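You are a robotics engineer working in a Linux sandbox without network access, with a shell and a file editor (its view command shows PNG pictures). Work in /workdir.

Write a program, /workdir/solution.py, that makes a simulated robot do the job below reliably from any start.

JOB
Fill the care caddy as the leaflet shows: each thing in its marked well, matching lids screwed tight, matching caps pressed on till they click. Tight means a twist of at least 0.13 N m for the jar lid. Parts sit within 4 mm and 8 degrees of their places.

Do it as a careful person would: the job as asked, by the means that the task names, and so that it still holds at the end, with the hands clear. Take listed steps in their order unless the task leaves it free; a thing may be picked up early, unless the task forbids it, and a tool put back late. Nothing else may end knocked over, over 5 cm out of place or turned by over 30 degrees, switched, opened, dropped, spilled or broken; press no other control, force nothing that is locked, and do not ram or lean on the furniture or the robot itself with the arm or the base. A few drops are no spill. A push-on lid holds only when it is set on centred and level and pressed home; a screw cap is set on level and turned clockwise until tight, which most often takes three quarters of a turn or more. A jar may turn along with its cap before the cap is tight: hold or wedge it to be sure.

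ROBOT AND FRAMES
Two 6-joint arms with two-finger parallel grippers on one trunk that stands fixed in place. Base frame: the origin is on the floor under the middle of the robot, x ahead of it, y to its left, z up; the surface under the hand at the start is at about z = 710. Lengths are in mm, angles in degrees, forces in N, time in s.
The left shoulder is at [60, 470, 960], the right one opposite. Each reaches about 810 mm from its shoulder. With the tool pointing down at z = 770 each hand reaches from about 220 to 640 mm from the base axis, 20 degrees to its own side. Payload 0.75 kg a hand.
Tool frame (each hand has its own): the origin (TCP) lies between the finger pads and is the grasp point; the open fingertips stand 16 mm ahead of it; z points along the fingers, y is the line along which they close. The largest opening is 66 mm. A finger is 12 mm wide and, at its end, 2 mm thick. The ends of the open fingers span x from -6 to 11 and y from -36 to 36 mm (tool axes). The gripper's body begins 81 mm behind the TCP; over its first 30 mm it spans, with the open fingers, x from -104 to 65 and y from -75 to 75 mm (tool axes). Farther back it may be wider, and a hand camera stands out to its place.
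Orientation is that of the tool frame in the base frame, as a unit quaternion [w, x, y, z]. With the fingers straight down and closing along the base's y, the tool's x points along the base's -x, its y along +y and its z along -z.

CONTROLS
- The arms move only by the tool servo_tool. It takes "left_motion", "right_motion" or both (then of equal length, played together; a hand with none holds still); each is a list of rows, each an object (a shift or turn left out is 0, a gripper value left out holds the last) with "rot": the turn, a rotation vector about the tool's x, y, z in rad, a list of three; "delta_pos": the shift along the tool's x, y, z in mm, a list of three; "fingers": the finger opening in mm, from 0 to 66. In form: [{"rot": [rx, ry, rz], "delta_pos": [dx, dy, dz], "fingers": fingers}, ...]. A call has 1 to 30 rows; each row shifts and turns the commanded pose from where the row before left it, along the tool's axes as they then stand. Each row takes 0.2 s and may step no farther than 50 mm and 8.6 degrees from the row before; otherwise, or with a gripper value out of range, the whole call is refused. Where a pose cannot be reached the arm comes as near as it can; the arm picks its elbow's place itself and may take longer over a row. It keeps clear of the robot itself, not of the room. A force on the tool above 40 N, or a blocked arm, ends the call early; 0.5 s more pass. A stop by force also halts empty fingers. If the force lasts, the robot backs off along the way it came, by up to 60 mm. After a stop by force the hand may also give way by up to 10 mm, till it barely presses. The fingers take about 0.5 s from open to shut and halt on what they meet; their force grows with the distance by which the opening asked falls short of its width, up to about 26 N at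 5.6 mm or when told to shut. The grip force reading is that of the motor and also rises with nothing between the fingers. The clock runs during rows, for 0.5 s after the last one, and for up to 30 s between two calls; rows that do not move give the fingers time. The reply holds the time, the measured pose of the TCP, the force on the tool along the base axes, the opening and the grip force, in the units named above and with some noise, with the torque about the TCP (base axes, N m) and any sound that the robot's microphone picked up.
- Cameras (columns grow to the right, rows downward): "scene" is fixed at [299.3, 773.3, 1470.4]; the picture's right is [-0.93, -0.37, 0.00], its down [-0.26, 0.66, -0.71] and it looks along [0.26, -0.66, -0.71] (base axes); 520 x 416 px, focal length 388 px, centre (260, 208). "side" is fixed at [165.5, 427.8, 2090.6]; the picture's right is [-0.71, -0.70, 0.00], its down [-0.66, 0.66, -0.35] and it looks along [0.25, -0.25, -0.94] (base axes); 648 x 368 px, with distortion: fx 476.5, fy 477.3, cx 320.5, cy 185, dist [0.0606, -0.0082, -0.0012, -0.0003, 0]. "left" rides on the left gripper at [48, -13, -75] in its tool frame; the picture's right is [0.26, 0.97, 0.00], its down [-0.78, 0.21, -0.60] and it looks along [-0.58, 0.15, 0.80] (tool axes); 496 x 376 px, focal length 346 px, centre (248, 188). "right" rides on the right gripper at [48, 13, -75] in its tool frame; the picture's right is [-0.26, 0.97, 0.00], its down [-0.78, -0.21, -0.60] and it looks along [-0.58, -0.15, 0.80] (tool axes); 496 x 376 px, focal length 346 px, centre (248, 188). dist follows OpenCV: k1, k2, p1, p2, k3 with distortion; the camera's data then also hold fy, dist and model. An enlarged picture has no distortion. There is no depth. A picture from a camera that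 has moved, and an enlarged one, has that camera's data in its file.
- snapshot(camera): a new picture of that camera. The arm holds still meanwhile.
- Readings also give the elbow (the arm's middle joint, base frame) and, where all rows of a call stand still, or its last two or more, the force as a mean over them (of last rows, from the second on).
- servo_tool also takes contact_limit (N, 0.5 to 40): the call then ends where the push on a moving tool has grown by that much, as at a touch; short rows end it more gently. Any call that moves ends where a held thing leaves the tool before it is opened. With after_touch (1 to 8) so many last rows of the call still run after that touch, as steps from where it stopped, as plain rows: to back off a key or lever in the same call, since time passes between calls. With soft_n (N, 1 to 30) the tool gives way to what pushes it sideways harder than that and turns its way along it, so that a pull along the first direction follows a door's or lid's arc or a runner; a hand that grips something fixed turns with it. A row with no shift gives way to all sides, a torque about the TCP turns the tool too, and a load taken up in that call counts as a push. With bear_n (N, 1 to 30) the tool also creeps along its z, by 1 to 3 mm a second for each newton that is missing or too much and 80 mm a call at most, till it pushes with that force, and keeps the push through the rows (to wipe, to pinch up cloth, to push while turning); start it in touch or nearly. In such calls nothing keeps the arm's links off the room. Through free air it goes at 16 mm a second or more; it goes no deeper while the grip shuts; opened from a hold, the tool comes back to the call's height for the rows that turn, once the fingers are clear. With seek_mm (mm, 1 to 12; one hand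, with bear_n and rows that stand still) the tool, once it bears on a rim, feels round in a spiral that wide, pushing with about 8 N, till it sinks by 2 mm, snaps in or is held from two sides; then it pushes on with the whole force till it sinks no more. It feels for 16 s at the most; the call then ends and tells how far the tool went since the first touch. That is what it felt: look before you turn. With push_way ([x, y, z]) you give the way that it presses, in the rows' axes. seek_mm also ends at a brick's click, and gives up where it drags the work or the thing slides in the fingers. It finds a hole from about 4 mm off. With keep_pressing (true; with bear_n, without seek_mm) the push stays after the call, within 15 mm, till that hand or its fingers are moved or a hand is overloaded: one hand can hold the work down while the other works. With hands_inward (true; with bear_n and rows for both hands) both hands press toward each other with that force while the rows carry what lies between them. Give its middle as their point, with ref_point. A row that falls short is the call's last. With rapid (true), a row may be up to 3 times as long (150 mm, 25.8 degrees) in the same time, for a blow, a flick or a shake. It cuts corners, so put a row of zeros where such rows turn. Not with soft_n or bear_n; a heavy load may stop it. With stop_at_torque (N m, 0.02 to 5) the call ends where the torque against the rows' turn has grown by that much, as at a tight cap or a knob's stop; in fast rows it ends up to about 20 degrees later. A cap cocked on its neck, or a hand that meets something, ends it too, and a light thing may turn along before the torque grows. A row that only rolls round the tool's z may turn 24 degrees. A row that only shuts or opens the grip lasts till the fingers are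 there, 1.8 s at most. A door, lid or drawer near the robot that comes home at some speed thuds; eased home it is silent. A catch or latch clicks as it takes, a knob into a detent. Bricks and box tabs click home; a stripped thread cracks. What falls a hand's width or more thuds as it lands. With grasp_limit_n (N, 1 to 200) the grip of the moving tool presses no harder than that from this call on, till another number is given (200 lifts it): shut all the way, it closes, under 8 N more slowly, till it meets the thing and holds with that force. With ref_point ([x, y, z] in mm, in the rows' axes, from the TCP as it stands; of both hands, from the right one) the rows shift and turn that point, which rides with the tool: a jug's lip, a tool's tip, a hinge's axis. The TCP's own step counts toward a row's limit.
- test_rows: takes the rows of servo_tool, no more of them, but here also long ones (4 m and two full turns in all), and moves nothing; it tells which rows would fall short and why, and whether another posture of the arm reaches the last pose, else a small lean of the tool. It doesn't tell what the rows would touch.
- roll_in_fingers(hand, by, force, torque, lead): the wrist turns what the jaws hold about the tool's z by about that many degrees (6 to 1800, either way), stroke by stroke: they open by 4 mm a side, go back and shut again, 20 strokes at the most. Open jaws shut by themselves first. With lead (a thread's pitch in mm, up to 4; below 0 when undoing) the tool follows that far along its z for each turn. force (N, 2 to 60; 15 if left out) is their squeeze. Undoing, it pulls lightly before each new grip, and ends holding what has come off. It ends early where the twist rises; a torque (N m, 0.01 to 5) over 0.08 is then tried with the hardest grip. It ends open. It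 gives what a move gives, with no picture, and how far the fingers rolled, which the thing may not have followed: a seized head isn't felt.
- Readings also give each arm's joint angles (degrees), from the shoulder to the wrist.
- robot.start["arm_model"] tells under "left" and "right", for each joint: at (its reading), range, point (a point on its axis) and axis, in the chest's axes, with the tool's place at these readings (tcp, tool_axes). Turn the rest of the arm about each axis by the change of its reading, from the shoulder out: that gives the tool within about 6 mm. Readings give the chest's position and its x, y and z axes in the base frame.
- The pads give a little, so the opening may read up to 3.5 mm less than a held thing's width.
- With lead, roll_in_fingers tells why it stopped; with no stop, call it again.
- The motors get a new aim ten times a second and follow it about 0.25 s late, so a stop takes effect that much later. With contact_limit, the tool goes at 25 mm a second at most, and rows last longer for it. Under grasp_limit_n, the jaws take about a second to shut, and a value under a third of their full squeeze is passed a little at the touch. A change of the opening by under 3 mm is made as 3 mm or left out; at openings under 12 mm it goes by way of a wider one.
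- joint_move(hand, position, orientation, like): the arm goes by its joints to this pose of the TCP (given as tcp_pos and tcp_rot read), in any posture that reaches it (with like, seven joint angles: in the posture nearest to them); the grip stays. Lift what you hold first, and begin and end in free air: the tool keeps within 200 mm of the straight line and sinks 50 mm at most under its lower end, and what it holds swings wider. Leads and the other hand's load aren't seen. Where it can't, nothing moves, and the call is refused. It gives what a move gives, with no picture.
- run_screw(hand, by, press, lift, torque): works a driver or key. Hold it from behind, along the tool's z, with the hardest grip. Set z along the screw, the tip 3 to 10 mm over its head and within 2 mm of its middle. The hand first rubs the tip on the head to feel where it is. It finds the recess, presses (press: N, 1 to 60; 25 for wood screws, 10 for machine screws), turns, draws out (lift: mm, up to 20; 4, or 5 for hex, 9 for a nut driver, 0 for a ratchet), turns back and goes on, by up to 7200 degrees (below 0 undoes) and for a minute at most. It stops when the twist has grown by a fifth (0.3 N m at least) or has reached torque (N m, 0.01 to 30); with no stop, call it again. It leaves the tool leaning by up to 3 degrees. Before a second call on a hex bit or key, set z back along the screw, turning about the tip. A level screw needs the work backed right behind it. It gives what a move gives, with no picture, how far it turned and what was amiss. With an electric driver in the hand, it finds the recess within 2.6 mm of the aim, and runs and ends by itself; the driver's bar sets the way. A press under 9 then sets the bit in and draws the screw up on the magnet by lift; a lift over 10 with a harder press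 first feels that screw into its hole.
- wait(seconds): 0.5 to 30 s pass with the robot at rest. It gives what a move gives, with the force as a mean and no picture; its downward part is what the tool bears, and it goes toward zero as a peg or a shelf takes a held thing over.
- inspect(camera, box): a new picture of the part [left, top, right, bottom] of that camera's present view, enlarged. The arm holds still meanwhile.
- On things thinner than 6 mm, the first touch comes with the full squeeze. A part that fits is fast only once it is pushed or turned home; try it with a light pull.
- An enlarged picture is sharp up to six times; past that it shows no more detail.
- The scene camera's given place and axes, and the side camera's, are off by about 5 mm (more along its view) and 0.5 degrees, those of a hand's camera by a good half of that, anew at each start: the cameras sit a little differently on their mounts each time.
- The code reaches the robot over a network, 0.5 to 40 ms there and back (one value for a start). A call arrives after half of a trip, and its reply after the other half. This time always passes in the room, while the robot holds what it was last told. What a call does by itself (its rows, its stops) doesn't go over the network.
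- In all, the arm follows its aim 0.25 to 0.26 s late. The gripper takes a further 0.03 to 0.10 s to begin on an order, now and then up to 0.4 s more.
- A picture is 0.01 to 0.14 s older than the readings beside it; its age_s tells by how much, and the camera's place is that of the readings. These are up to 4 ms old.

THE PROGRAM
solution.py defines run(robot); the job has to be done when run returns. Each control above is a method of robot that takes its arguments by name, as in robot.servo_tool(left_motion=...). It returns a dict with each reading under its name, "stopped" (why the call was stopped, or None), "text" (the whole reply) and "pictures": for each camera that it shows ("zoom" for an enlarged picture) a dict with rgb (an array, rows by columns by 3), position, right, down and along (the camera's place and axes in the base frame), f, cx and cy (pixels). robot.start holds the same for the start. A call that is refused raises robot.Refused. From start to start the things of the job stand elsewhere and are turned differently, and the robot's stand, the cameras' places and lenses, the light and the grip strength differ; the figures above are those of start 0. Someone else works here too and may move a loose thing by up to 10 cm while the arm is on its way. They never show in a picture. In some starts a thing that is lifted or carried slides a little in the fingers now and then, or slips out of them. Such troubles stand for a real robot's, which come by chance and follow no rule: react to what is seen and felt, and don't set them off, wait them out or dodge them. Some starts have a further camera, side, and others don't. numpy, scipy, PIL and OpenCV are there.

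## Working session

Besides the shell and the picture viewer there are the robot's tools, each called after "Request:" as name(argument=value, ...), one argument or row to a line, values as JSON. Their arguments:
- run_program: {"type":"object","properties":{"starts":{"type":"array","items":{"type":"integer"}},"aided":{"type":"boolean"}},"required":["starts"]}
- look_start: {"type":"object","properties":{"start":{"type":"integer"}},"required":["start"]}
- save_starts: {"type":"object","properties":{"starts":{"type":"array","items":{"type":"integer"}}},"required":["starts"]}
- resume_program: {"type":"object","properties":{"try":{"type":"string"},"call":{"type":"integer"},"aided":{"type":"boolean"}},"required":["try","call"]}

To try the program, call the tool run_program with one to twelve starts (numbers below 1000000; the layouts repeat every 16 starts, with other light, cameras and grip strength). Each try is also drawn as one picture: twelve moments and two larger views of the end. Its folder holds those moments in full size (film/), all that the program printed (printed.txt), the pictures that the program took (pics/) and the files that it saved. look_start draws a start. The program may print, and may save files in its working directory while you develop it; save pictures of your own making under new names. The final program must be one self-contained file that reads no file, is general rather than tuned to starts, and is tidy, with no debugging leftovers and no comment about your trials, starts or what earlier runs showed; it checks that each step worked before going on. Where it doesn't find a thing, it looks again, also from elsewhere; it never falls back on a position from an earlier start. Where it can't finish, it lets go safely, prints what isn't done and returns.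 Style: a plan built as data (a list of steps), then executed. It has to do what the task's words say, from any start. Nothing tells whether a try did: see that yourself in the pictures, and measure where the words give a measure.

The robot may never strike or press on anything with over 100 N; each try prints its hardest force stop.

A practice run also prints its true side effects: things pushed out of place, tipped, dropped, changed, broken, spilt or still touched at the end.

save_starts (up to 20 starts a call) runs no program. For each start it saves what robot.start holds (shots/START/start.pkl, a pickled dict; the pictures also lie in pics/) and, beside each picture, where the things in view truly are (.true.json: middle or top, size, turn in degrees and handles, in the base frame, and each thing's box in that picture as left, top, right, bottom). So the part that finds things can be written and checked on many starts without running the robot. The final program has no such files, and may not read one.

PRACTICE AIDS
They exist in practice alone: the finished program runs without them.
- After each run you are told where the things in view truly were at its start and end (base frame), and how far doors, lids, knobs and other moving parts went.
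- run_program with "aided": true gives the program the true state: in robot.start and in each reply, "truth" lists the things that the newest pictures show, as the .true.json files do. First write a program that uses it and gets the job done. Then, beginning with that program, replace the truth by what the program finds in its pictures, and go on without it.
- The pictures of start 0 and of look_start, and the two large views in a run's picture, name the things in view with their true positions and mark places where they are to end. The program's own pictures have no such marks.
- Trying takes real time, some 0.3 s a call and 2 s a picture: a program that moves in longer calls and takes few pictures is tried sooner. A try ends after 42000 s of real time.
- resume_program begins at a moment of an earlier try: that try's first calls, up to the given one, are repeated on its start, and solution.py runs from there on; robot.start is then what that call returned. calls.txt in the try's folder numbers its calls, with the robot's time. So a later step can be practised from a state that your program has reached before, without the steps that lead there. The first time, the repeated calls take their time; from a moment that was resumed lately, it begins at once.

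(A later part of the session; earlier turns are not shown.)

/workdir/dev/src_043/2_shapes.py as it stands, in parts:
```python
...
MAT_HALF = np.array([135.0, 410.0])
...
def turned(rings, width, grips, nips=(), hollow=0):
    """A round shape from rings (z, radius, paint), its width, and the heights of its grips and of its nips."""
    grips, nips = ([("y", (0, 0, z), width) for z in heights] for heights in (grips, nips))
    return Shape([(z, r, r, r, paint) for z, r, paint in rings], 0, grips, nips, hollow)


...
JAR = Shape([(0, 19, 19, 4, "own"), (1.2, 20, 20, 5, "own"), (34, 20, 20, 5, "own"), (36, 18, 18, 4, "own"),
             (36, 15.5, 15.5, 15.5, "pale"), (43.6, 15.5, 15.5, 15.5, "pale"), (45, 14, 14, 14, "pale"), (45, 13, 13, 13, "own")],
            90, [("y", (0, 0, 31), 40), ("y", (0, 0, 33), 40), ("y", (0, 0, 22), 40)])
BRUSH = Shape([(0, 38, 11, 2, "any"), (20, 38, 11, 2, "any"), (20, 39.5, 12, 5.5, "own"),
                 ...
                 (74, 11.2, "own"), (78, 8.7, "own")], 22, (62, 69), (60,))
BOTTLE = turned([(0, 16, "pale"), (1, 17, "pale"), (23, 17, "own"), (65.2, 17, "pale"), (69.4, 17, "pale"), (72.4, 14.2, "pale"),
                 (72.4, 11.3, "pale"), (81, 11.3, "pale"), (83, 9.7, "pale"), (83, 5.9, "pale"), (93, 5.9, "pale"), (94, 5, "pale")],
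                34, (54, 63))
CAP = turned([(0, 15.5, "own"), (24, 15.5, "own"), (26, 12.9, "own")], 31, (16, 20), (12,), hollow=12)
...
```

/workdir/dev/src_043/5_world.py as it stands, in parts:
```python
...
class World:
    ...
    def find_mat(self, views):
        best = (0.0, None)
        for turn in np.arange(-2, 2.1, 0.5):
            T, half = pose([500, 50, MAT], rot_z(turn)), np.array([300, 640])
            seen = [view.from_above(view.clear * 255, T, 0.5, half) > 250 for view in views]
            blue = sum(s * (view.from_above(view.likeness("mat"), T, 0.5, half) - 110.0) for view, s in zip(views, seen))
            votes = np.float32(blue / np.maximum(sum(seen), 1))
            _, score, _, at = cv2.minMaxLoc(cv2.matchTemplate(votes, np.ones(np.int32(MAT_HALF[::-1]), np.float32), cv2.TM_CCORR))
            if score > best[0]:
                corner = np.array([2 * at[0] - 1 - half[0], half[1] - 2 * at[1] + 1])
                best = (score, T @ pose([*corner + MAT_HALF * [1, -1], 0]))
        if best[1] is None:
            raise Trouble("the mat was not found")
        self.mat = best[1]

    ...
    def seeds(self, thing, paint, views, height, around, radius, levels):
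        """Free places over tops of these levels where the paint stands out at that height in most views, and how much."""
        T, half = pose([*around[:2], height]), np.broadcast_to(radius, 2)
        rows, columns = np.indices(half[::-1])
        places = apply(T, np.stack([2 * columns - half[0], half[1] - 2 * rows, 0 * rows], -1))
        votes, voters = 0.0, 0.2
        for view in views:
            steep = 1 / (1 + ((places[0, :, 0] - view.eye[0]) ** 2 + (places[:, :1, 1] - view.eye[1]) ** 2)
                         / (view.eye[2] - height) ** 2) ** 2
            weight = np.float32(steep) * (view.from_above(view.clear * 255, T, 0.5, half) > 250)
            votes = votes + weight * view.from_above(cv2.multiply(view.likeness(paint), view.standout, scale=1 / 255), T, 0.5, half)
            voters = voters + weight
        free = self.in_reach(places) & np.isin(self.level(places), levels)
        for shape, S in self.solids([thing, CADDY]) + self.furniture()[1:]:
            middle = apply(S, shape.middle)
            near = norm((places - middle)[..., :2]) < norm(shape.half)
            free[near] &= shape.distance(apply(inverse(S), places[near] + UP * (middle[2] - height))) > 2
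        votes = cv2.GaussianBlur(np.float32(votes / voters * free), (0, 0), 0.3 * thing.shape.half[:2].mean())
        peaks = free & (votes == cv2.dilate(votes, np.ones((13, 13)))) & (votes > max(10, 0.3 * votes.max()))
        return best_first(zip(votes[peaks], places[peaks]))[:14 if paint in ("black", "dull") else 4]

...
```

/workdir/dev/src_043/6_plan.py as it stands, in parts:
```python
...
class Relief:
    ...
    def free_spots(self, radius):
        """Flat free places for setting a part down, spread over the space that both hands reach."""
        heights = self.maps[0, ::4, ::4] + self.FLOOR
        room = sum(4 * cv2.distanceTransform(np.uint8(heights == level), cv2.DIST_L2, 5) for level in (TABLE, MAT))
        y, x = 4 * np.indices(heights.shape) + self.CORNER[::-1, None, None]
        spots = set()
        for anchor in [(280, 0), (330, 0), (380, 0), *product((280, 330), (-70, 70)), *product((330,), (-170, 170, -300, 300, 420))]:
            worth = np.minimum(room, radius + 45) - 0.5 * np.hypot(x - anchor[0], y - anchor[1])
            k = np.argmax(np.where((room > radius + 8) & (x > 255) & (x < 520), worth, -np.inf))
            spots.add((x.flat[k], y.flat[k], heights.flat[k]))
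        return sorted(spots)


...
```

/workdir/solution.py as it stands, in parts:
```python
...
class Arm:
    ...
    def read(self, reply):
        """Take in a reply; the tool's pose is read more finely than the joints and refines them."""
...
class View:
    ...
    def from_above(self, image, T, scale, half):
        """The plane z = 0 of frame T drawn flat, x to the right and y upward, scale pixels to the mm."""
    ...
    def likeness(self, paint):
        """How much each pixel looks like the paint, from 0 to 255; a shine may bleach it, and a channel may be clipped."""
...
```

```bash
cd /workdir && sed -n 1400,1800p solution.py
```

```text
        self.world, self.arms, self.thing, self.shape = world, arms, thing, thing.shape
        self.relief = Relief(world.furniture() + (solids or world.solids([thing])))
        self.grasps = grasps_of(self.shape)

    def costs(self, arm, T, grasps, gaps, tilts=(np.eye(4),)):
        """For each grasp of the part at pose T: its least cost, and the part's spin and the opening for it."""
        spins = np.concatenate([tilt @ self.shape.spins for tilt in tilts])
        tools = T @ spins[:, None] @ np.array([grasp.tool for grasp in grasps])
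        lean, slant = lean_of(tools), np.abs(tools[..., 2, 1])
        cost, opening = np.full(lean.shape, np.inf), np.zeros(lean.shape)
        spin, which = np.nonzero((lean > -47) & (lean < 63) & (slant < 0.45))
        tools = tools[spin, which]
        back = tools[:, None] @ np.array([*(blend(np.eye(4), BACK, share) for share in (0, 0.3, 0.6, 1)), LOOK])
        raised = tools + (pose(45 * UP) - np.eye(4))
        q, room = arm.joints_for(np.stack([tools, back[:, -2], back[:, -1], raised], 1))
        smooth = np.ptp(q, axis=1).max(1) < 45
        base = (np.array([grasp.cost for grasp in grasps])[which] + 3 * slant[spin, which]
                + (lean[spin, which] / (25 if self.shape is LID else 45)) ** 2
                + 6 / np.maximum(room.min(1), 0.1) + (q[:, 0, 3] / 70) ** 2 + (q[:, 0, 5] / 170) ** 2)
        widths = np.array([grasp.width for grasp in grasps])[which]
        usable = smooth & (room.min(1) > 2)
        for width, gap in product(set(widths[usable]), gaps):
            these = usable & (widths == width)
            wide = min(width + 2 * gap, OPEN)
            margin = np.minimum(self.relief.clearance(back[these], hand_points(wide)).min(1), (wide - width) / 2)
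            total = np.where(margin > 0, base[these] + 6 / np.maximum(margin, 1) ** 1.3, np.inf)
            at = spin[these], which[these]
            opening[at] = np.where(total < cost[at], wide, opening[at])
            cost[at] = np.minimum(cost[at], total)
        best, every = cost.argmin(0), np.arange(len(grasps))
        return cost[best, every], spins[best], opening[best, every]

    def table(self, T, *options):
        """The costs of all grasps, for one arm after the other."""
        return [np.concatenate(x) for x in zip(*(self.costs(arm, T, self.grasps, *options) for arm in self.arms))]

    def stops(self, ways):
        """Poses in which the part may be set down on its way, with what each costs."""
        spots = self.relief.free_spots(norm(self.shape.half[:2]) if len(ways) == 1 else norm(self.shape.half))
        return [(self.shape.lying(rot_z(yaw) @ rest, spot, spot[2]), 0.0 if rest[2, 2] > 0.9 else 1.0)
                for spot in spots for rest, period in ways for yaw in range(0, max(period, 1), 30)]

    @cached_property
    def picking(self):
        """The table for taking the part up; if it stands too close to something, the fingers may tip it."""
        T, table = self.thing.T, self.table(self.thing.T, (10, 6, 3.5))
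        if np.isinf(table[0].min()):
            pivot = pose([*self.thing.middle[:2], apply(T, self.shape.corners)[:, 2].max() - 12])
            tilts = [inverse(T) @ pivot @ pose(R=about(angle)) @ inverse(pivot) @ T
                     for about, angle in product((rot_x, rot_y), (-25, -16, 16, 25))]
            table = self.table(T, (10,), tilts)
        return table

    @cached_property
    def placing(self):
        return self.table(self.world.goal(self.thing), (3.5,))[0]

    @cached_property
    def detours(self):
        """The stops, what it costs to set the part down at each with each grasp, and to go on from each."""
        ways = self.shape.rests()
        stops = self.stops(ways[:1] if self.thing.T[2, 2] > 0.7 else ways[:2 if len(ways) == 3 else 3])
        there = np.array([self.table(S, (7,))[0] + extra for S, extra in stops])
        direct, onward = np.array([self.finishing(S) for S, _ in stops]), np.inf
        for _ in range(4):
            remaining = self.HOP_COST + (there + np.minimum(direct, onward)).min(1)
            onward = (there + remaining[:, None]).min(0)
        return [S for S, _ in stops], there, remaining

    def finishing(self, T):
        """The costs of going straight from pose T to the goal; a part whose ends look alike had better be seen upright first."""
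        return self.placing + 20 * (T[2, 2] < 0.7 and self.shape in (LID, CAP, ERASER))

    def cheapest(self, targets, costs):
        """The best hop to one of the targets, given the costs from there on for each grasp; or None."""
        picking, spins, openings = self.picking
        total = picking + np.array(costs)
        if np.isinf(total.min()):
            return None
        target, k = np.unravel_index(total.argmin(), total.shape)
        arm, grasp = self.arms[k // len(self.grasps)], self.grasps[k % len(self.grasps)]
        return Hop(arm, grasp, spins[k], openings[k], targets[target])

    def next_hop(self):
        """The first hop of the cheapest way from where the part is to its goal, or None."""
        direct = self.finishing(self.thing.T)
        if (self.picking[0] + direct).min() < 2 * self.HOP_COST:
            return self.cheapest([None], [direct])
        stops, there, remaining = self.detours
        return self.cheapest([None, *stops], [direct, *(there + remaining[:, None])])

    def hop_aside(self):
        """The best hop to a spot where the part is in nobody's way, or None."""
        stops, there, remaining = self.detours
        places = np.array(stops)[:, :2, 3]
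        extra = np.minimum(remaining, 20) + 8 * np.exp(-((places[:, 1] - self.world.caddy[1, 3]) / 200) ** 2)
        extra[norm(places - self.thing.middle[:2]) < 100] = np.inf
        return self.cheapest(stops, there + extra[:, None])

    def aimed(self, arm, grasp, stop):
        """The cost of setting the part down at the stop or its goal with this grasp, and the best spin for that."""
        T = self.world.goal(self.thing) if stop is None else shifted(stop, 6 * UP)   # the fingertips may land first
        cost, spin, _ = self.costs(arm, T, [grasp], (3.5,))
        return cost[0], spin[0]

    def best_stop(self, arm, grasp):
        """The best place for setting the part down with a grasp that was not planned."""
        stops, _, remaining = self.detours
        costs = [self.aimed(arm, grasp, stop)[0] + min(rest, 99) for stop, rest in zip(stops, remaining)]
        if np.isinf(min(costs)):
            raise Trouble("there is no place to set it down")
        return stops[np.argmin(costs)]

    def stroke(self, arm, grasp):
        """The angles of the longest clockwise stroke through which this grasp can turn a lid on its jar."""
        angles, T = np.arange(0, 720, 5), shifted(self.world.goal(self.thing), 2 * UP)
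        tools = np.array([T @ pose(R=rot_z(-angle)) @ grasp.tool for angle in angles])
        q, room = arm.joints_for(tools)
        above = arm.joints_for(tools @ LOOK)
        good = (room > 3) & (above[1] > 2) & (np.abs(above[0] - q).max(1) < 45) & (np.abs(q[:, 3]) < 75)
        good &= self.relief.clearance(tools, hand_points(grasp.width + 10)) >= 4
        good[1:] &= np.abs(np.diff(q, axis=0)).max(1) < 15
        run = max(np.split(angles, np.flatnonzero(~good)), key=len)[1:]
        spare = max(len(run) - 49, 0) // 2
        return run[spare:len(run) - spare]

    def best_stroke(self):
        """The arm, grasp and angles with which a lid is best turned further."""
        def worth(arm, grasp, angles):
            return min(len(angles), 30) - 0.4 * abs(lean_of(grasp.tool)) - 10 * grasp.cost

        grasps = [grasp for grasp in self.grasps if -15 < lean_of(grasp.tool) < 55 and grasp.tool[2, 1] == 0]
        options = [(arm, grasp, self.stroke(arm, grasp)) for arm in self.arms for grasp in grasps]
        options = [option for option in options if len(option[2]) > 6]
        if not options:
            raise Trouble("no hand can turn it")
        return max(options, key=lambda option: worth(*option))

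    def best_push(self):
        """The arm and tool pose with which the fingertips best press on the top of the part at its goal."""
        k, goal = self.placing.argmin(), self.world.goal(self.thing)
        if np.isinf(self.placing[k]):
            raise Trouble("no hand can press on it")
        arm, grasp = self.arms[k // len(self.grasps)], self.grasps[k % len(self.grasps)]
        R = (goal @ self.aimed(arm, grasp, None)[1] @ grasp.tool)[:3, :3]
        tip = TIPS[np.argmin(TIPS @ R[2])]
        return arm, pose(apply(goal, self.shape.height * UP) - R @ tip, R), tip


def best_hook(world, arms, way):
    """The arm and tool pose with which shut fingers best draw the caddy that way by an empty well."""
    relief, options = Relief(world.furniture() + world.solids([CADDY])), []
    for thing, arm, lean in product(world.things.values(), arms, (0, 10, 20)):
        if thing.well and not thing.placed and thing.shape.half[1] > 13:
            well = world.goal(thing)
            spare = ((thing.shape.half[:2] - 12) / (np.abs(unit(way) @ well[:3, :2]) + 0.01)).min()
            tip = apply(well, (WELL_DEPTH - 10) * UP) + spare * unit(way)   # close to the wall that it is to pull
            R = pointing(heading(tip - arm.shoulder), lean)
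            tool = pose(tip - R @ TIPS.mean(0), R)
            path = np.array([shifted(tool, share * way + rise * UP) for share in (0, 0.5, 1) for rise in (0, 45)])
            if arm.joints_for(path)[1].min() > 4 and relief.clearance(path, hand_points(0)).min() >= 7:
                options.append((abs(np.cross(tip - world.caddy[:3, 3], unit(way))[2]) + lean / 2, arm, tool))
    if not options:
        raise Trouble("no hand can draw the caddy")
    return min(options, key=lambda option: option[0])[1:]


# ---------------------------------------------------------------- moving about and looking

SEARCH_ORDER = [name for word in ("bottle", "jar", "lid", "cap", "red", "blue", "medium", "soft", "eraser", "white",
                                  "stiff", "black") for name in PARTS if word in name.split()]   # plainest first
SURVEY_ROWS = {"left": (0, 150, 300, 450, 600), "right": (-50, -200, -350, -480)}
EVERYWHERE = (450, 70), (260, 620)   # the middle and the half sizes of the space that is searched
IN_PLACE = 0.27   # the least score of a part that is seen at its goal


class Scout:
    """Takes the hands safely from place to place and finds things with their cameras."""

    def __init__(self, robot):
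        self.robot = robot
        self.arms = [Arm(robot, "left"), Arm(robot, "right")]
        self.calibration = Calibration(self.arms)
        self.world = World(self.calibration)
        self.caddy_lost = False   # it is no longer where it was last seen
        self.swings = (0, 20, -20)   # of the hands in a survey, in the order in which they are tried

    def travel(self, arm, goal, fingers=None):
        """Go to these joint readings by the lowest way that keeps clear of everything."""
        if self.world.mat is None:
            return arm.go(np.linspace(arm.q, goal, 9)[1:], 35, fingers=fingers)
        relief = Relief(self.world.furniture() + self.world.solids([arm.load]))
        points = hand_points(max(arm.width, fingers or 0))
        if arm.load:
            points = np.r_[points, apply(arm.grip, arm.load.shape.corners)]
        best = (-1, None)
        for height, back in product((0, 780, 810, 840, 870, 900, 940), (0, 48)):
            ends = [arm.raised(q, max(height - arm.tool_at(q)[2, 3], 0), back) for q in (arm.q, goal)]
            across = np.linspace(*ends, 3 + int(np.abs(ends[1] - ends[0]).max() / 1.5))
            margin = relief.clearance(np.array([arm.tool_at(q) for q in across]), points, 20 if arm.load else 14).min()
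            if margin >= best[0]:
                best = (margin, [*np.linspace(arm.q, ends[0], 4)[1:], *across[1:], *np.linspace(ends[1], goal, 4)[1:]])
            if margin == Relief.MARGINS[-1]:
                break
        arm.go(best[1], 26 if arm.load else 35, fingers=fingers)

    def park(self, arm):
        goal = arm.solve(pose([230, -480 * arm.sign, 990], pointing(0)))
        if np.abs(goal - arm.q).max() > 5:
            self.travel(arm, goal, None if arm.load else OPEN)

    def withdraw(self):
        for arm in sorted(self.arms, key=lambda arm: abs(arm.tool[1, 3])):
            self.park(arm)

    def take_turn(self, arm):
        """The other arm makes room for this one."""
        self.park(self.arms[1 - self.arms.index(arm)])

    def look(self, arm):
        arm.rest()
        view = View(self.robot.snapshot(camera=arm.side)["pictures"][arm.side], arm)
        if arm.load:
            arm.load.T = view.tool @ arm.grip
        return view

    def look_from(self, arm, q):
        self.take_turn(arm)
        self.travel(arm, q, OPEN)
        return self.look(arm)

    @staticmethod
    def viewpoints(arm, point, distances, leans, swings):
        """Joint readings, well above the table, at which the camera has the point in its free view."""
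        for distance, lean, swing in product(distances, leans, swings):
            R = pointing(heading(point - arm.shoulder) + swing, lean)
            T = pose(point - R @ apply(arm.mount, distance * unit([0, -0.17, 1])), R)
            q = arm.solve(T, 5)
            if T[2, 3] > 860 and T[0, 3] < 570 and q is not None and q[2] > 30:
                yield q

    # At the start

    def find_caddy(self):
        """Search for the caddy from above, with a hand that is free."""
        best = (0, None, None)
        free = [arm for arm in self.arms if not arm.load]
        for arm, y in product(free, (50, -70, 170)):
            q = next(self.viewpoints(arm, [500, y, CADDY_TOP], [350], range(-20, 50, 5), [0]), None)
            if q is not None:
                view = self.look_from(arm, q)
                score, T = self.calibration.top.search(view, pose([510, y, CADDY_TOP]), 160, range(0, 360, 6))
                best = max(best, (score, T, view), key=lambda found: found[0])
            if best[0] > 200 or (best[0] > 100 and y == 170):
                break
        if best[0] < 60:
            raise Trouble("the caddy was not found")
        self.calibration.restart(best[1])
        self.world.track_caddy(best[2])
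        self.caddy_lost = False

    def calibrate(self, arm):
        """Look at the caddy from the places that tell most about this arm's errors."""
        calibration, views = self.calibration, []
        for k in range(12):
            spots, distances = ([0], (350, 410)) if len(views) < 2 else ((-80, 80), (200, 270, 340))
            options = [q for u in spots for q in self.viewpoints(
                arm, apply(calibration.caddy, [u, 0, 0]), distances, range(-25, 41, 10), range(-60, 61, 20) if k else [0])]
            worth = [calibration.worth(arm, q) if k else arm.tool_at(q)[2, 3] for q in options]
            view = self.look_from(arm, options[np.argsort(worth)[len(views) - k - 1]])
            if self.world.track_caddy(view):
                views.append(view)
            if len(views) == 8:
                break
        if len(views) < 5:
            raise Trouble(f"the {arm.side} arm could not be calibrated")
        calibration.balance(arm, views)
        return views

    def survey(self, arm):
        """Pictures of this arm's side of the table."""
        views = []
        for row, y in enumerate(SURVEY_ROWS[arm.side]):
            for x in (280, 440, 590)[::1 if row % 2 else -1]:
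                q = next(self.viewpoints(arm, [x, y, MAT], (370, 340), range(-25, 30, 5), self.swings), None)
                if q is not None:
                    views.append(self.look_from(arm, q))
                    self.world.track_caddy(views[-1])
        return views

    def take_stock(self):
        self.withdraw()
        self.find_caddy()
        views, wide = [], []
        for arm in self.arms:
            views += self.calibrate(arm)
            wide += self.survey(arm)
        for view in views + wide:
            view.place()
        self.world.find_mat(wide)
        for name in SEARCH_ORDER:
            if not self.find(self.world.things[name], views + wide, *EVERYWHERE, 0.12):
                self.world.things[name].lose()

    # Finding parts

    def find(self, thing, views, around, radius, least, anywhere=False):
        """Search the views for the part, lying in any way or, if need be, anywhere; returns whether it was found."""
        best = (least, None)
        for on_caddy, (rank, way) in product((False, True)[:1 + anywhere], enumerate(thing.shape.rests())):
            score, T = self.world.search(thing, views, around, radius, way, on_caddy)
            best = max(best, (score * (1 - 0.07 * rank), T), key=lambda found: found[0])
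            if best[0] > 0.3 and not anywhere:
                break
        if anywhere and best[0] < (0.6 if thing.losses % 2 else 0.3):   # a guess that failed is not simply repeated
            score, T = self.world.search_leaning(thing, views, around, radius)
            best = max(best, (0.87 * score - 0.03, T), key=lambda found: found[0])
        thing.T = best[1]
        return thing.T is not None

    def views_of(self, place, arms, swings):
        """Pictures of a place from above, from several sides."""
        views = []
        for arm, swing in product(arms, swings):
            q = next(self.viewpoints(arm, place, (380, 340, 300), range(-15, 45, 5), (swing, swing / 2, 0)), None)
            if q is not None:
                views.append(self.look_from(arm, q))
                self.watch_caddy(views[-1])
        return views

    def look_near(self, thing):
        """Look for a lost part around its last place, and at its goal if that is near; returns whether it is found."""
        place, goal = np.r_[apply(thing.former, thing.shape.middle)[:2], MAT], self.world.goal(thing)
        arm = min(self.arms, key=lambda arm: norm(place - arm.shoulder))
        views = self.views_of(place, [arm], (-35, 0, 35))
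        if views and norm((goal[:3, 3] - place)[:2]) < 80 and self.world.shows_in_place(thing, views) > IN_PLACE:
            thing.T, thing.placed = self.world.goal(thing), True
        least = 0.22 if thing.losses < 3 else 0.5   # something else nearby may look a little like it
        return thing.placed or (bool(views) and self.find(thing, views, place, 140, least, True))

    def look_for_lost(self):
        """Look anew for what is lost; for parts near where they were, and then everywhere from other sides."""
        if self.caddy_lost:
            self.find_caddy()
        lost = [thing for thing in self.world.things.values() if thing.T is None and not thing.sought]
        missing = [thing for thing in lost if not self.look_near(thing)]
        if missing:
            self.swings = np.roll(self.swings, 1)
            views = [view for arm in self.arms for view in self.survey(arm)]
            for thing in missing:
                if not self.find(thing, views, *EVERYWHERE, 0.12, True):
                    print(f"{thing.name}: it is nowhere to be seen")
        for thing in lost:
            thing.sought = True

    def confirm(self, thing, view):
        """Refit a resting part to a close view, or else count it as lost."""
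        self.watch_caddy(view)
        T = min(self.world.refit(thing, view) @ thing.shape.spins, key=lambda like: norm((like - thing.T)[:3, :3].ravel()))
        if self.world.shows(thing, T, [view]) < 0.2:
            thing.lose()
            raise Trouble(f"the {thing.name} is not where it was")
        thing.T = T

    def confirm_in_place(self, thing, view):
        """See that a part sits at its goal, or else count it as lost."""
        self.watch_caddy(view)
        if self.caddy_lost:
            raise Trouble("the caddy has moved")
        if self.world.shows_in_place(thing, [view]) < IN_PLACE:
            thing.lose()
            raise Trouble("it does not sit in its place")

    def watch_caddy(self, view):
        if self.world.track_caddy(view) is False:
            self.caddy_lost = True


# ---------------------------------------------------------------- handling the parts

# The offsets that are tried, in turn, where a part does not go in.
AIMS = [np.zeros(3)] * 3 + [rot_z(135 * k) @ [1.5 + k / 7, 0, 0] for k in range(8)]


class Handler(Scout):
    """Takes parts up, carries them and puts them down."""

    def approach(self, thing, aside):
        """Bring a hand before the part, till what it sees there bears out the grasp; returns the hop."""
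        for _ in range(6):
            if self.caddy_lost:
                self.find_caddy()
            planner = Planner(self.world, self.arms, thing)
            hop = planner.hop_aside() if aside else planner.next_hop()
            if hop is None and aside:
                break
            if hop is None:
                self.set_aside(self.hindrance(thing))
                continue
            arm, tool = hop.arm, thing.T @ hop.spin @ hop.grasp.tool
            self.take_turn(arm)
```

```bash
cd /workdir && sed -n 1800,2200p solution.py
```

```text
            self.take_turn(arm)
            self.travel(arm, arm.reach(tool @ LOOK), hop.opening)
            self.confirm(thing, self.look(arm))
            if alike(tool, thing.T @ hop.spin @ hop.grasp.tool, 5, 6):
                return hop
        raise Trouble(f"no hand can take the {thing.name}")

    def hindrance(self, thing):
        """The neighbour that keeps the hands from the part or its goal, and can itself be moved."""
        world, places = self.world, np.array([thing.middle, self.world.goal(thing)[:3, 3]])
        gaps = {other: norm((places - other.middle)[:, :2]).min() for other in world.loose() if other is not thing}
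        near = [other for other in sorted(gaps, key=gaps.get)[:4]
                if gaps[other] < 150 and Planner(world, self.arms, other).hop_aside()]
        if not near:
            thing.lose()   # it may have been mistaken
            raise Trouble("no hand can take it there")
        return next((other for other in near
                     if Planner(world, self.arms, thing, world.solids([thing, other])).next_hop()), near[0])

    @staticmethod
    def go_round(arm, tool):
        """From before a grasp, go in; returns whether the fingers got there without bearing on anything."""
        for start, allowed in ((60, 2.8), (28, 3.5), (28, 5.0)):
            arm.slide([tool @ pose(-start * UP), tool @ pose(-14 * UP)])
            for k, back in enumerate((9, 5, 2, 0, 0, 0)):
                if arm.force[2] > 12:
                    return False
                if k > 3 and norm(arm.miss(tool, PAD)) < 2.2:
                    break
                aim = tool @ pose(-back * UP)
                arm.steer(aim, PAD, arm.miss(aim, PAD)[2])
            if norm(arm.miss(tool, PAD)) < allowed:
                return True
        return False

    def close_on(self, arm, tool, width, opening):
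        """From before a grasp, go in and shut the fingers on something of that width."""
        if not self.go_round(arm, tool):
            self.let_go(arm, opening)
            raise Trouble("the fingers did not get round it")
        arm.set_fingers(0)
        arm.rest()
        if not -4.5 < arm.width - width < 0.5:
            self.let_go(arm, opening)
            raise Trouble("the fingers missed it")

    def pick(self, thing, aside=False):
        """Take the part up; returns the arm that holds it."""
        hop = self.approach(thing, aside)
        arm, T = hop.arm, thing.T @ hop.spin
        self.close_on(arm, T @ hop.grasp.tool, hop.grasp.width, hop.opening)
        view, grip = self.look(arm), inverse(arm.tool) @ T
        grip[1, 3] = inverse(hop.grasp.tool)[1, 3]   # the fingers centre it
        thing.T = self.world.fit_held(thing, view.tool @ grip, view, 2, thing.tilt_doubt)
        arm.load, arm.grip, arm.hop, arm.origin = thing, inverse(view.tool) @ thing.T, hop, view.tool
        thing.losses = 0
        arm.lift(40)
        if arm.width < hop.grasp.width - 6:
            self.check_grip(arm)
        return arm

    def check_grip(self, arm):
        """Look at how the part sits in the hand, and at the caddy."""
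        view, thing = self.look(arm), arm.load
        if arm.has_lost_load:
            raise Trouble("it has slipped out")
        thing.T = self.world.search_held(thing, thing.T, view)
        arm.grip = inverse(view.tool) @ thing.T
        self.watch_caddy(view)

    @staticmethod
    def let_go(arm, opening):
        arm.ease()
        if arm.load:
            arm.load.T, arm.load = arm.tool @ arm.grip, None
        arm.set_fingers(opening)
        arm.forget_lag()
        arm.slide([arm.tool @ BACK, arm.tool @ LOOK])

    def carry(self, arm, give_up=False):
        """Bring the held part over its goal or, if the grasp does not serve for that, over a free spot.

        Returns the pose in which it is to be set down, and whether that is its goal.
        """
        thing, (_, grasp, _, _, stop) = arm.load, arm.hop
        for _ in range(4):
            if self.caddy_lost:
                self.find_caddy()
            planner = Planner(self.world, self.arms, thing)
            if not alike(grasp.tool, inverse(arm.grip), 3.5, 4):
                grasp = grasp._replace(tool=inverse(arm.grip))
            if give_up or np.isinf(planner.aimed(arm, grasp, stop)[0]):
                stop = planner.best_stop(arm, grasp)
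            spin = planner.aimed(arm, grasp, stop)[1]
            if thing.shape is LID and stop is None:
                spin = next((pose(R=rot_z(-angle)) for angle in planner.stroke(arm, grasp)), spin)
            aim, grip = (self.world.goal(thing) if stop is None else stop) @ spin, arm.grip
            self.take_turn(arm)
            self.travel(arm, arm.reach(shifted(aim @ grasp.tool, 45 * UP)))
            self.calibration.loosen(0.4, 0.1)
            self.check_grip(arm)
            if not self.caddy_lost and alike(grip, arm.grip, 4, 4):
                return (self.world.goal(thing) if stop is None else stop) @ spin, stop is None
        raise Trouble("it keeps shifting in the fingers")

    def set_down(self, arm, T):
        thing, tool = arm.load, T @ inverse(arm.grip)
        arm.slide([shifted(tool, 14 * UP)])
        arm.sink(tool, apply(arm.grip, thing.shape.middle), -10, 2.5)
        self.let_go(arm, arm.hop.grasp.width + 14)
        thing.T = shifted(T, (thing.middle - apply(T, thing.shape.middle)) * [1, 1, 0])
        self.confirm(thing, self.look(arm))

    def set_aside(self, thing):
        arm = self.pick(thing, aside=True)
        self.set_down(arm, self.carry(arm)[0])

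    def put(self, thing, rim, home):
        """Take the part to its goal, by way of free spots where need be; returns the arm and the tool's due pose."""
        for _ in range(7):
            arm = self.pick(thing)
            T, arrived = self.carry(arm)
            if arrived:
                tool = self.lower(arm, inverse(self.world.goal(thing)) @ T, rim, home)
                arm.load, thing.placed, thing.T = None, True, self.world.goal(thing)
                return arm, tool
            self.set_down(arm, T)
        raise Trouble("it did not get there")

    def lower(self, arm, spin, rim, home):
        """Lower the held part past a rim at that height over its goal, till it rests no higher than home."""
        for offset in AIMS:
            tool, foot = shifted(self.world.goal(arm.load) @ spin, offset) @ inverse(arm.grip), arm.grip[:3, 3]
            arm.slide([shifted(tool, (rim + 14) * UP)])
            for push in (3.5, 3.0):
                if arm.sink(tool, foot, -8, push) and arm.miss(tool, foot)[2] > home:
                    arm.steer(tool, foot, 0)
                if arm.miss(tool, foot)[2] <= home:
                    return tool
            arm.ease()
            arm.slide([shifted(tool, (rim + 22) * UP)])
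            self.calibration.loosen(1.5, 0.4)
            self.check_grip(arm)
            if self.caddy_lost or angle_between(arm.load.T[:3, 2], UP) > 6:
                break
        raise Trouble("it does not go in")

    def release(self, arm, thing):
        """Let the part go at its goal and see that it sits there."""
        self.let_go(arm, arm.width + 9)
        self.calibration.loosen(1.5, 0.4)
        self.confirm_in_place(thing, self.look(arm))

    def push_home(self, thing, limit):
        """Press on the top of a part at its goal with the fingertips; returns how far over its goal it ends."""
        arm, tool, tip = Planner(self.world, self.arms, thing).best_push()
        self.take_turn(arm)
        self.travel(arm, arm.reach(shifted(tool, 30 * UP)), 8)
        arm.slide([shifted(tool, 16 * UP)])
        arm.sink(tool, tip, -8)
        arm.press(tool, tip, -7, limit)
        height = arm.miss(tool, tip)[2]
        arm.ease()
        arm.lift(40)
        return height

    def recover(self):
        """After trouble: note what has been dropped, get the hands out of the clutter and empty them."""
        for arm in self.arms:
            arm.rest()
            if arm.load:
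                arm.load.T = arm.tool @ arm.grip
            if arm.has_lost_load:
                arm.load.lose()
                arm.load = None
            if arm.tool[2, 3] < 850:
                arm.ease()
                if not arm.load and arm.squeeze > 5:
                    arm.set_fingers(arm.width + 10)
                arm.lift(50)
        for arm in self.arms:
            if arm.load:
                try:
                    self.check_grip(arm)
                    self.set_down(arm, self.carry(arm, give_up=True)[0])
                except Trouble:
                    if arm.load and not arm.has_lost_load:
                        self.put_back(arm)
                    raise

    def put_back(self, arm):
        """The last resort: return to where the part was taken up, come down till it bears, and let go."""
        thing = arm.load
        self.take_turn(arm)
        self.travel(arm, arm.reach(shifted(arm.origin, 45 * UP)))
        arm.sink(arm.origin, PAD, -2, 2.5)
        self.let_go(arm, arm.hop.opening)
        thing.lose()


# ---------------------------------------------------------------- the job

LOOSE = 0.92 * THREAD_TURN   # how far a lid turns, at the least, before it is tight
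STIFF = 0.2   # growth of the twist at which a quick stroke ends, in N m
FIRM, TIGHT = 0.33, 0.5   # lasting and peak twist as read, of which about 0.15 N m is the arm's own friction
DRAW = np.array([-50.0, 0, 0])   # the way of the fingers when they draw the caddy; it follows by less


class Job(Handler):
    """The kinds of step, and the working through of a plan."""

    troubled = drawn = False

    def seat(self, thing):
        """Put a part into its well."""
        short = True
        if not thing.placed:
            arm, tool = self.put(thing, WELL_DEPTH, WELL_DEPTH / 2)
            short = arm.miss(tool, arm.grip[:3, 3])[2] > 3
            self.release(arm, thing)
        height = self.push_home(thing, 10) if short else 0
        if height > 4:
            thing.placed, thing.T = False, shifted(thing.T, height * UP)
            raise Trouble("it is stuck in its well")

    def screw_on(self, lid):
        """Set a lid on its jar and turn it, stroke by stroke, till it has proved tight in several grips."""
        if not lid.placed:
            arm, _ = self.put(lid, THREAD_RISE + 3.5, THREAD_RISE - 0.4)
            angles = Planner(self.world, self.arms, lid).stroke(arm, arm.hop.grasp)
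            lid.turned = self.turn(arm, (arm.tool @ arm.grip)[:3, 3], max(5 * len(angles) - 5, 30), 3, LOOSE)[0]
            self.release(arm, lid)
        proofs = 0
        while lid.turned < 2 * THREAD_TURN:
            arm, grasp, angles = Planner(self.world, self.arms, lid).best_stroke()
            grasp = pose(2.5 * UP, rot_z(-angles[0])) @ grasp.tool
            self.take_turn(arm)
            self.travel(arm, arm.reach(lid.T @ grasp @ LOOK), 50)
            self.confirm_in_place(lid, self.look(arm))
            self.close_on(arm, lid.T @ grasp, 38, 50)
            angle, tight = self.turn(arm, lid.T[:3, 3], np.ptp(angles), 0, 0 if proofs else LOOSE - lid.turned)
            lid.turned += max(angle, 20 * (not tight), 5)
            self.release(arm, lid)
            proofs = (proofs * (angle < 40) + 1) * tight
            if proofs >= (2 if lid.turned > LOOSE else 4):
                return
        lid.placed = False
        raise Trouble("its thread does not take")

    @staticmethod
    def turn(arm, axis, angle, drop, loose):
        """Turn a gripped lid clockwise along its thread; returns how far it went freely and whether it is tight.

        As far as it should still be loose it is turned at one go; from there on the twist is read after each step.
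        """
        start, firm = arm.tool, []

        def went():
            return (20 - heading((arm.tool[:3, :3] @ start[:3, :3].T)[:, 0])) % 360 - 20

        def route(step, last):
            tools = (pose(axis - (drop + THREAD_PITCH * part / 360) * UP, rot_z(-part)) @ pose(-axis) @ start
                     for part in np.arange(went() + step, last, step))
            return list(takewhile(lambda q: q is not None, (arm.solve(tool, -2) for tool in tools)))

        ahead = route(5, min(angle, loose) + 2)
        if ahead and not arm.follow(arm.paced(ahead, 8), free=False, stop_at_torque=STIFF):
            if "left the tool" in arm.stopped:   # the pads have been slipping round it
                return max(went() - 90, 0), True
            if "torque" not in arm.stopped:
                raise Trouble(f"the {arm.side} arm was stopped: {arm.stopped}")
        elif angle <= loose:
            return went(), False
        for q in route(2, angle + 8):
            if not arm.follow([q], free=False):
                break
            if arm.moment[2] > FIRM:
                firm.append(went())
            if arm.moment[2] > TIGHT or len(firm) > 4:
                return firm[0], True
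        return went(), False

    def press_on(self, cap):
        """Set a cap on its bottle and press it till it clicks."""
        if not cap.placed:
            arm, tool = self.put(cap, 20, 4.5)
            arm.press(tool, arm.grip[:3, 3], -3, 16)
            self.release(arm, cap)
        for limit in (29, 34):
            if not self.clicked:
                self.push_home(cap, limit)
        if not self.clicked:
            cap.placed = False
            raise Trouble("it did not click")

    @property
    def clicked(self):
        return any(arm.clicked for arm in self.arms)

    def make_room(self, plan):
        """Draw the caddy nearer if a well is hard to reach, and move out what the filled caddy would box in."""
        world = self.world
        things = [world.things[step.part] for step in plan]

        def later(thing):
            return Planner(world, self.arms, thing, world.filled(things[:things.index(thing)]))

        if not self.drawn and any(later(thing).placing.min() > 7 for thing in things):
            self.draw_caddy()
        for thing in world.loose():
            if later(thing).picking[0].min() > 6:
                self.set_aside(thing)

    def draw_caddy(self):
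        """Clear the caddy's way, hook the shut fingers into an empty well and draw it toward the robot."""
        for thing in self.world.loose() * 2:
            corners = apply(inverse(shifted(self.world.caddy, DRAW)) @ thing.T, thing.shape.corners)
            if CADDY.distance(corners * [1, 1, 0] + CADDY.middle).min() < 10:
                self.set_aside(thing)
        arm, tool = best_hook(self.world, self.arms, DRAW)
        self.take_turn(arm)
        self.travel(arm, arm.reach(shifted(tool, 45 * UP)), 0)
        arm.slide([shifted(tool, 22 * UP)])
        if arm.sink(tool, TIPS.mean(0), 0, 5):
            raise Trouble("the fingers did not enter the well")
        self.drawn = self.caddy_lost = True
        arm.slide([shifted(tool, DRAW)], 4)
        arm.slide([shifted(tool, 0.9 * DRAW), shifted(tool, 0.9 * DRAW + 45 * UP)])
        self.find_caddy()

    def review(self):
        """Look the caddy over from above; a part that is plainly not in its place counts as lost."""
        views = self.views_of(self.calibration.caddy[:3, 3], self.arms, (-25, 25))
        covered = {thing.host for thing in self.world.things.values() if thing.placed}
        for thing in self.world.things.values():
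            if thing.placed and thing.name not in covered and self.world.shows_in_place(thing, views) < 0.12:
                thing.lose()

    def attempt(self, what, action, *arguments):
        """Try an action, and after trouble try again; returns whether it worked."""
        for _ in range(6):
            try:
                if self.troubled:
                    self.recover()
                    self.troubled = False
                self.look_for_lost()
                action(*arguments)
                return True
            except Exception as trouble:   # whatever went wrong, the hands must still be made safe
                print(f"{what}: {trouble}")
                self.troubled = True
        return False

    def carry_out(self, step):
        def act():
            if thing.T is not None:
                step.action(self, thing)
                thing.done = True

        thing = self.world.things[step.part]
        if not thing.done and (not thing.host or self.world.things[thing.host].done):
            thing.sought = False
            for arm in self.arms:
                arm.clicked = False
            self.attempt(step.part, act)

    def work(self, plan):
        self.attempt("making room", self.make_room, plan)
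        for _ in range(2):
            if self.undone:
                for step in plan:
                    self.carry_out(step)
                self.attempt("looking it over", self.review)

    @property
    def undone(self):
        return [name for name, thing in self.world.things.items() if not thing.done]


Step = namedtuple("Step", "action part")
PLAN = [
    *(Step(Job.seat, f"{colour} jar") for colour in ("purple", "teal", "yellow")),
    *(Step(Job.screw_on, f"{colour} lid") for colour in ("purple", "teal", "yellow")),
    *(Step(Job.seat, f"{kind} brush") for kind in ("soft", "medium", "stiff")),
    Step(Job.seat, "suede eraser"),
    *(Step(Job.seat, f"{colour} dauber") for colour in ("white", "black", "red", "blue")),
    *(Step(Job.seat, f"{kind} bottle") for kind in ("cleaner", "protector", "freshener")),
    *(Step(Job.press_on, f"{colour} cap") for colour in ("green", "orange", "pink")),
]


def run(robot):
    job = Job(robot)
    if job.attempt("taking stock", job.take_stock):
        job.work(PLAN)
    job.attempt("withdrawing", job.withdraw)
    print("Not done: " + ", ".join(job.undone) if job.undone else "The caddy is filled.")
```

```bash
cd /workdir && cat dev/ed.py && python3 - <<'E'
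import ast,re
before=ast.dump(ast.parse(open('solution.py').read()))
def sub(f,a,b):
    s=open(f).read(); assert s.count(a)==1,(f,a,s.count(a)); open(f,'w').write(s.replace(a,b))
S='src/2_shapes.py';W='src/5_world.py';P='src/6_plan.py'
sub(S,'''(43.6, 15.5, 15.5, 15.5, "pale"), (45, 14, 14, 14, "pale"), (45, 13, 13, 13, "own")],''',
 '''(43.6, 15.5, 15.5, 15.5, "pale"), (45, 14, 14, 14, "pale"),
             (45, 13, 13, 13, "own")],''')
sub(S,'''BOTTLE = turned([(0, 16, "pale"), (1, 17, "pale"), (23, 17, "own"), (65.2, 17, "pale"), (69.4, 17, "pale"), (72.4, 14.2, "pale"),
                 (72.4, 11.3, "pale"), (81, 11.3, "pale"), (83, 9.7, "pale"), (83, 5.9, "pale"), (93, 5.9, "pale"), (94, 5, "pale")],
                34, (54, 63))''','''BOTTLE = turned([(0, 16, "pale"), (1, 17, "pale"), (23, 17, "own"), (65.2, 17, "pale"), (69.4, 17, "pale"),
                 (72.4, 14.2, "pale"), (72.4, 11.3, "pale"), (81, 11.3, "pale"), (83, 9.7, "pale"), (83, 5.9, "pale"),
                 (93, 5.9, "pale"), (94, 5, "pale")], 34, (54, 63))''')
sub(W,'''            _, score, _, at = cv2.minMaxLoc(cv2.matchTemplate(votes, np.ones(np.int32(MAT_HALF[::-1]), np.float32), cv2.TM_CCORR))''',
'''            pattern = np.ones(np.int32(MAT_HALF[::-1]), np.float32)
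            _, score, _, at = cv2.minMaxLoc(cv2.matchTemplate(votes, pattern, cv2.TM_CCORR))''')
sub(W,'''            votes = votes + weight * view.from_above(cv2.multiply(view.likeness(paint), view.standout, scale=1 / 255), T, 0.5, half)''',
'''            striking = cv2.multiply(view.likeness(paint), view.standout, scale=1 / 255)
            votes = votes + weight * view.from_above(striking, T, 0.5, half)''')
sub(P,'''        for anchor in [(280, 0), (330, 0), (380, 0), *product((280, 330), (-70, 70)), *product((330,), (-170, 170, -300, 300, 420))]:''',
'''        for anchor in [(280, 0), (330, 0), (380, 0), *product((280, 330), (-70, 70)),
                       *product((330,), (-170, 170, -300, 300, 420))]:''')
sub(P,'''"""The costs of going straight from pose T to the goal; a part whose ends look alike had better be seen upright first."""''',
'''"""The costs of going straight from pose T to the goal; a part with like ends had better be seen upright first."""''')
E
python3 dev/build.py final && awk 'length>128 {print FNR": "length}' solution.py; python3 -c "
import ast;ast.parse(open('solution.py').read());import importlib.util as u
s=u.spec_from_file_location('s','solution.py');m=u.module_from_spec(s);s.loader.exec_module(m);print(len(m.PLAN))"; python3 -m pyflakes solution.py 2>&1 | head; cp -r src dev/src_044; diff <(cat dev/src_043/*.py) <(cat src/*.py) | head -50; df -h /workdir | tail -1
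```

```text
def sub(p,a,b,n=1):
    s=open(p).read();assert s.count(a)>=1,(p,a);open(p,'w').write(s.replace(a,b) if n==0 else s.replace(a,b,n))
def between(p,a,b,new):
    s=open(p).read();i=s.index(a);j=s.index(b,i) if b else len(s);open(p,'w').write(s[:i]+new+s[j:])
G,S,A,V,W,P,L,J=[f'/workdir/src/{n}.py' for n in '1_geometry 2_shapes 3_arm 4_views 5_world 6_plan 7_looking 8_job'.split()]
2244 lines
20
python3.13: No module named pyflakes
228c228,229
<              (36, 15.5, 15.5, 15.5, "pale"), (43.6, 15.5, 15.5, 15.5, "pale"), (45, 14, 14, 14, "pale"), (45, 13, 13, 13, "own")],
---
>              (36, 15.5, 15.5, 15.5, "pale"), (43.6, 15.5, 15.5, 15.5, "pale"), (45, 14, 14, 14, "pale"),
>              (45, 13, 13, 13, "own")],
242,244c243,245
< BOTTLE = turned([(0, 16, "pale"), (1, 17, "pale"), (23, 17, "own"), (65.2, 17, "pale"), (69.4, 17, "pale"), (72.4, 14.2, "pale"),
<                  (72.4, 11.3, "pale"), (81, 11.3, "pale"), (83, 9.7, "pale"), (83, 5.9, "pale"), (93, 5.9, "pale"), (94, 5, "pale")],
<                 34, (54, 63))
---
> BOTTLE = turned([(0, 16, "pale"), (1, 17, "pale"), (23, 17, "own"), (65.2, 17, "pale"), (69.4, 17, "pale"),
>                  (72.4, 14.2, "pale"), (72.4, 11.3, "pale"), (81, 11.3, "pale"), (83, 9.7, "pale"), (83, 5.9, "pale"),
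>                  (93, 5.9, "pale"), (94, 5, "pale")], 34, (54, 63))
1024c1025,1026
<             _, score, _, at = cv2.minMaxLoc(cv2.matchTemplate(votes, np.ones(np.int32(MAT_HALF[::-1]), np.float32), cv2.TM_CCORR))
---
>             pattern = np.ones(np.int32(MAT_HALF[::-1]), np.float32)
>             _, score, _, at = cv2.minMaxLoc(cv2.matchTemplate(votes, pattern, cv2.TM_CCORR))
1182c1184,1185
<             votes = votes + weight * view.from_above(cv2.multiply(view.likeness(paint), view.standout, scale=1 / 255), T, 0.5, half)
---
>             striking = cv2.multiply(view.likeness(paint), view.standout, scale=1 / 255)
>             votes = votes + weight * view.from_above(striking, T, 0.5, half)
1369c1372,1373
<         for anchor in [(280, 0), (330, 0), (380, 0), *product((280, 330), (-70, 70)), *product((330,), (-170, 170, -300, 300, 420))]:
---
>         for anchor in [(280, 0), (330, 0), (380, 0), *product((280, 330), (-70, 70)),
>                        *product((330,), (-170, 170, -300, 300, 420))]:
1471c1475
<         """The costs of going straight from pose T to the goal; a part whose ends look alike had better be seen upright first."""
---
>         """The costs of going straight from pose T to the goal; a part with like ends had better be seen upright first."""
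/dev/vda        252G   11G   71G  13% /
```

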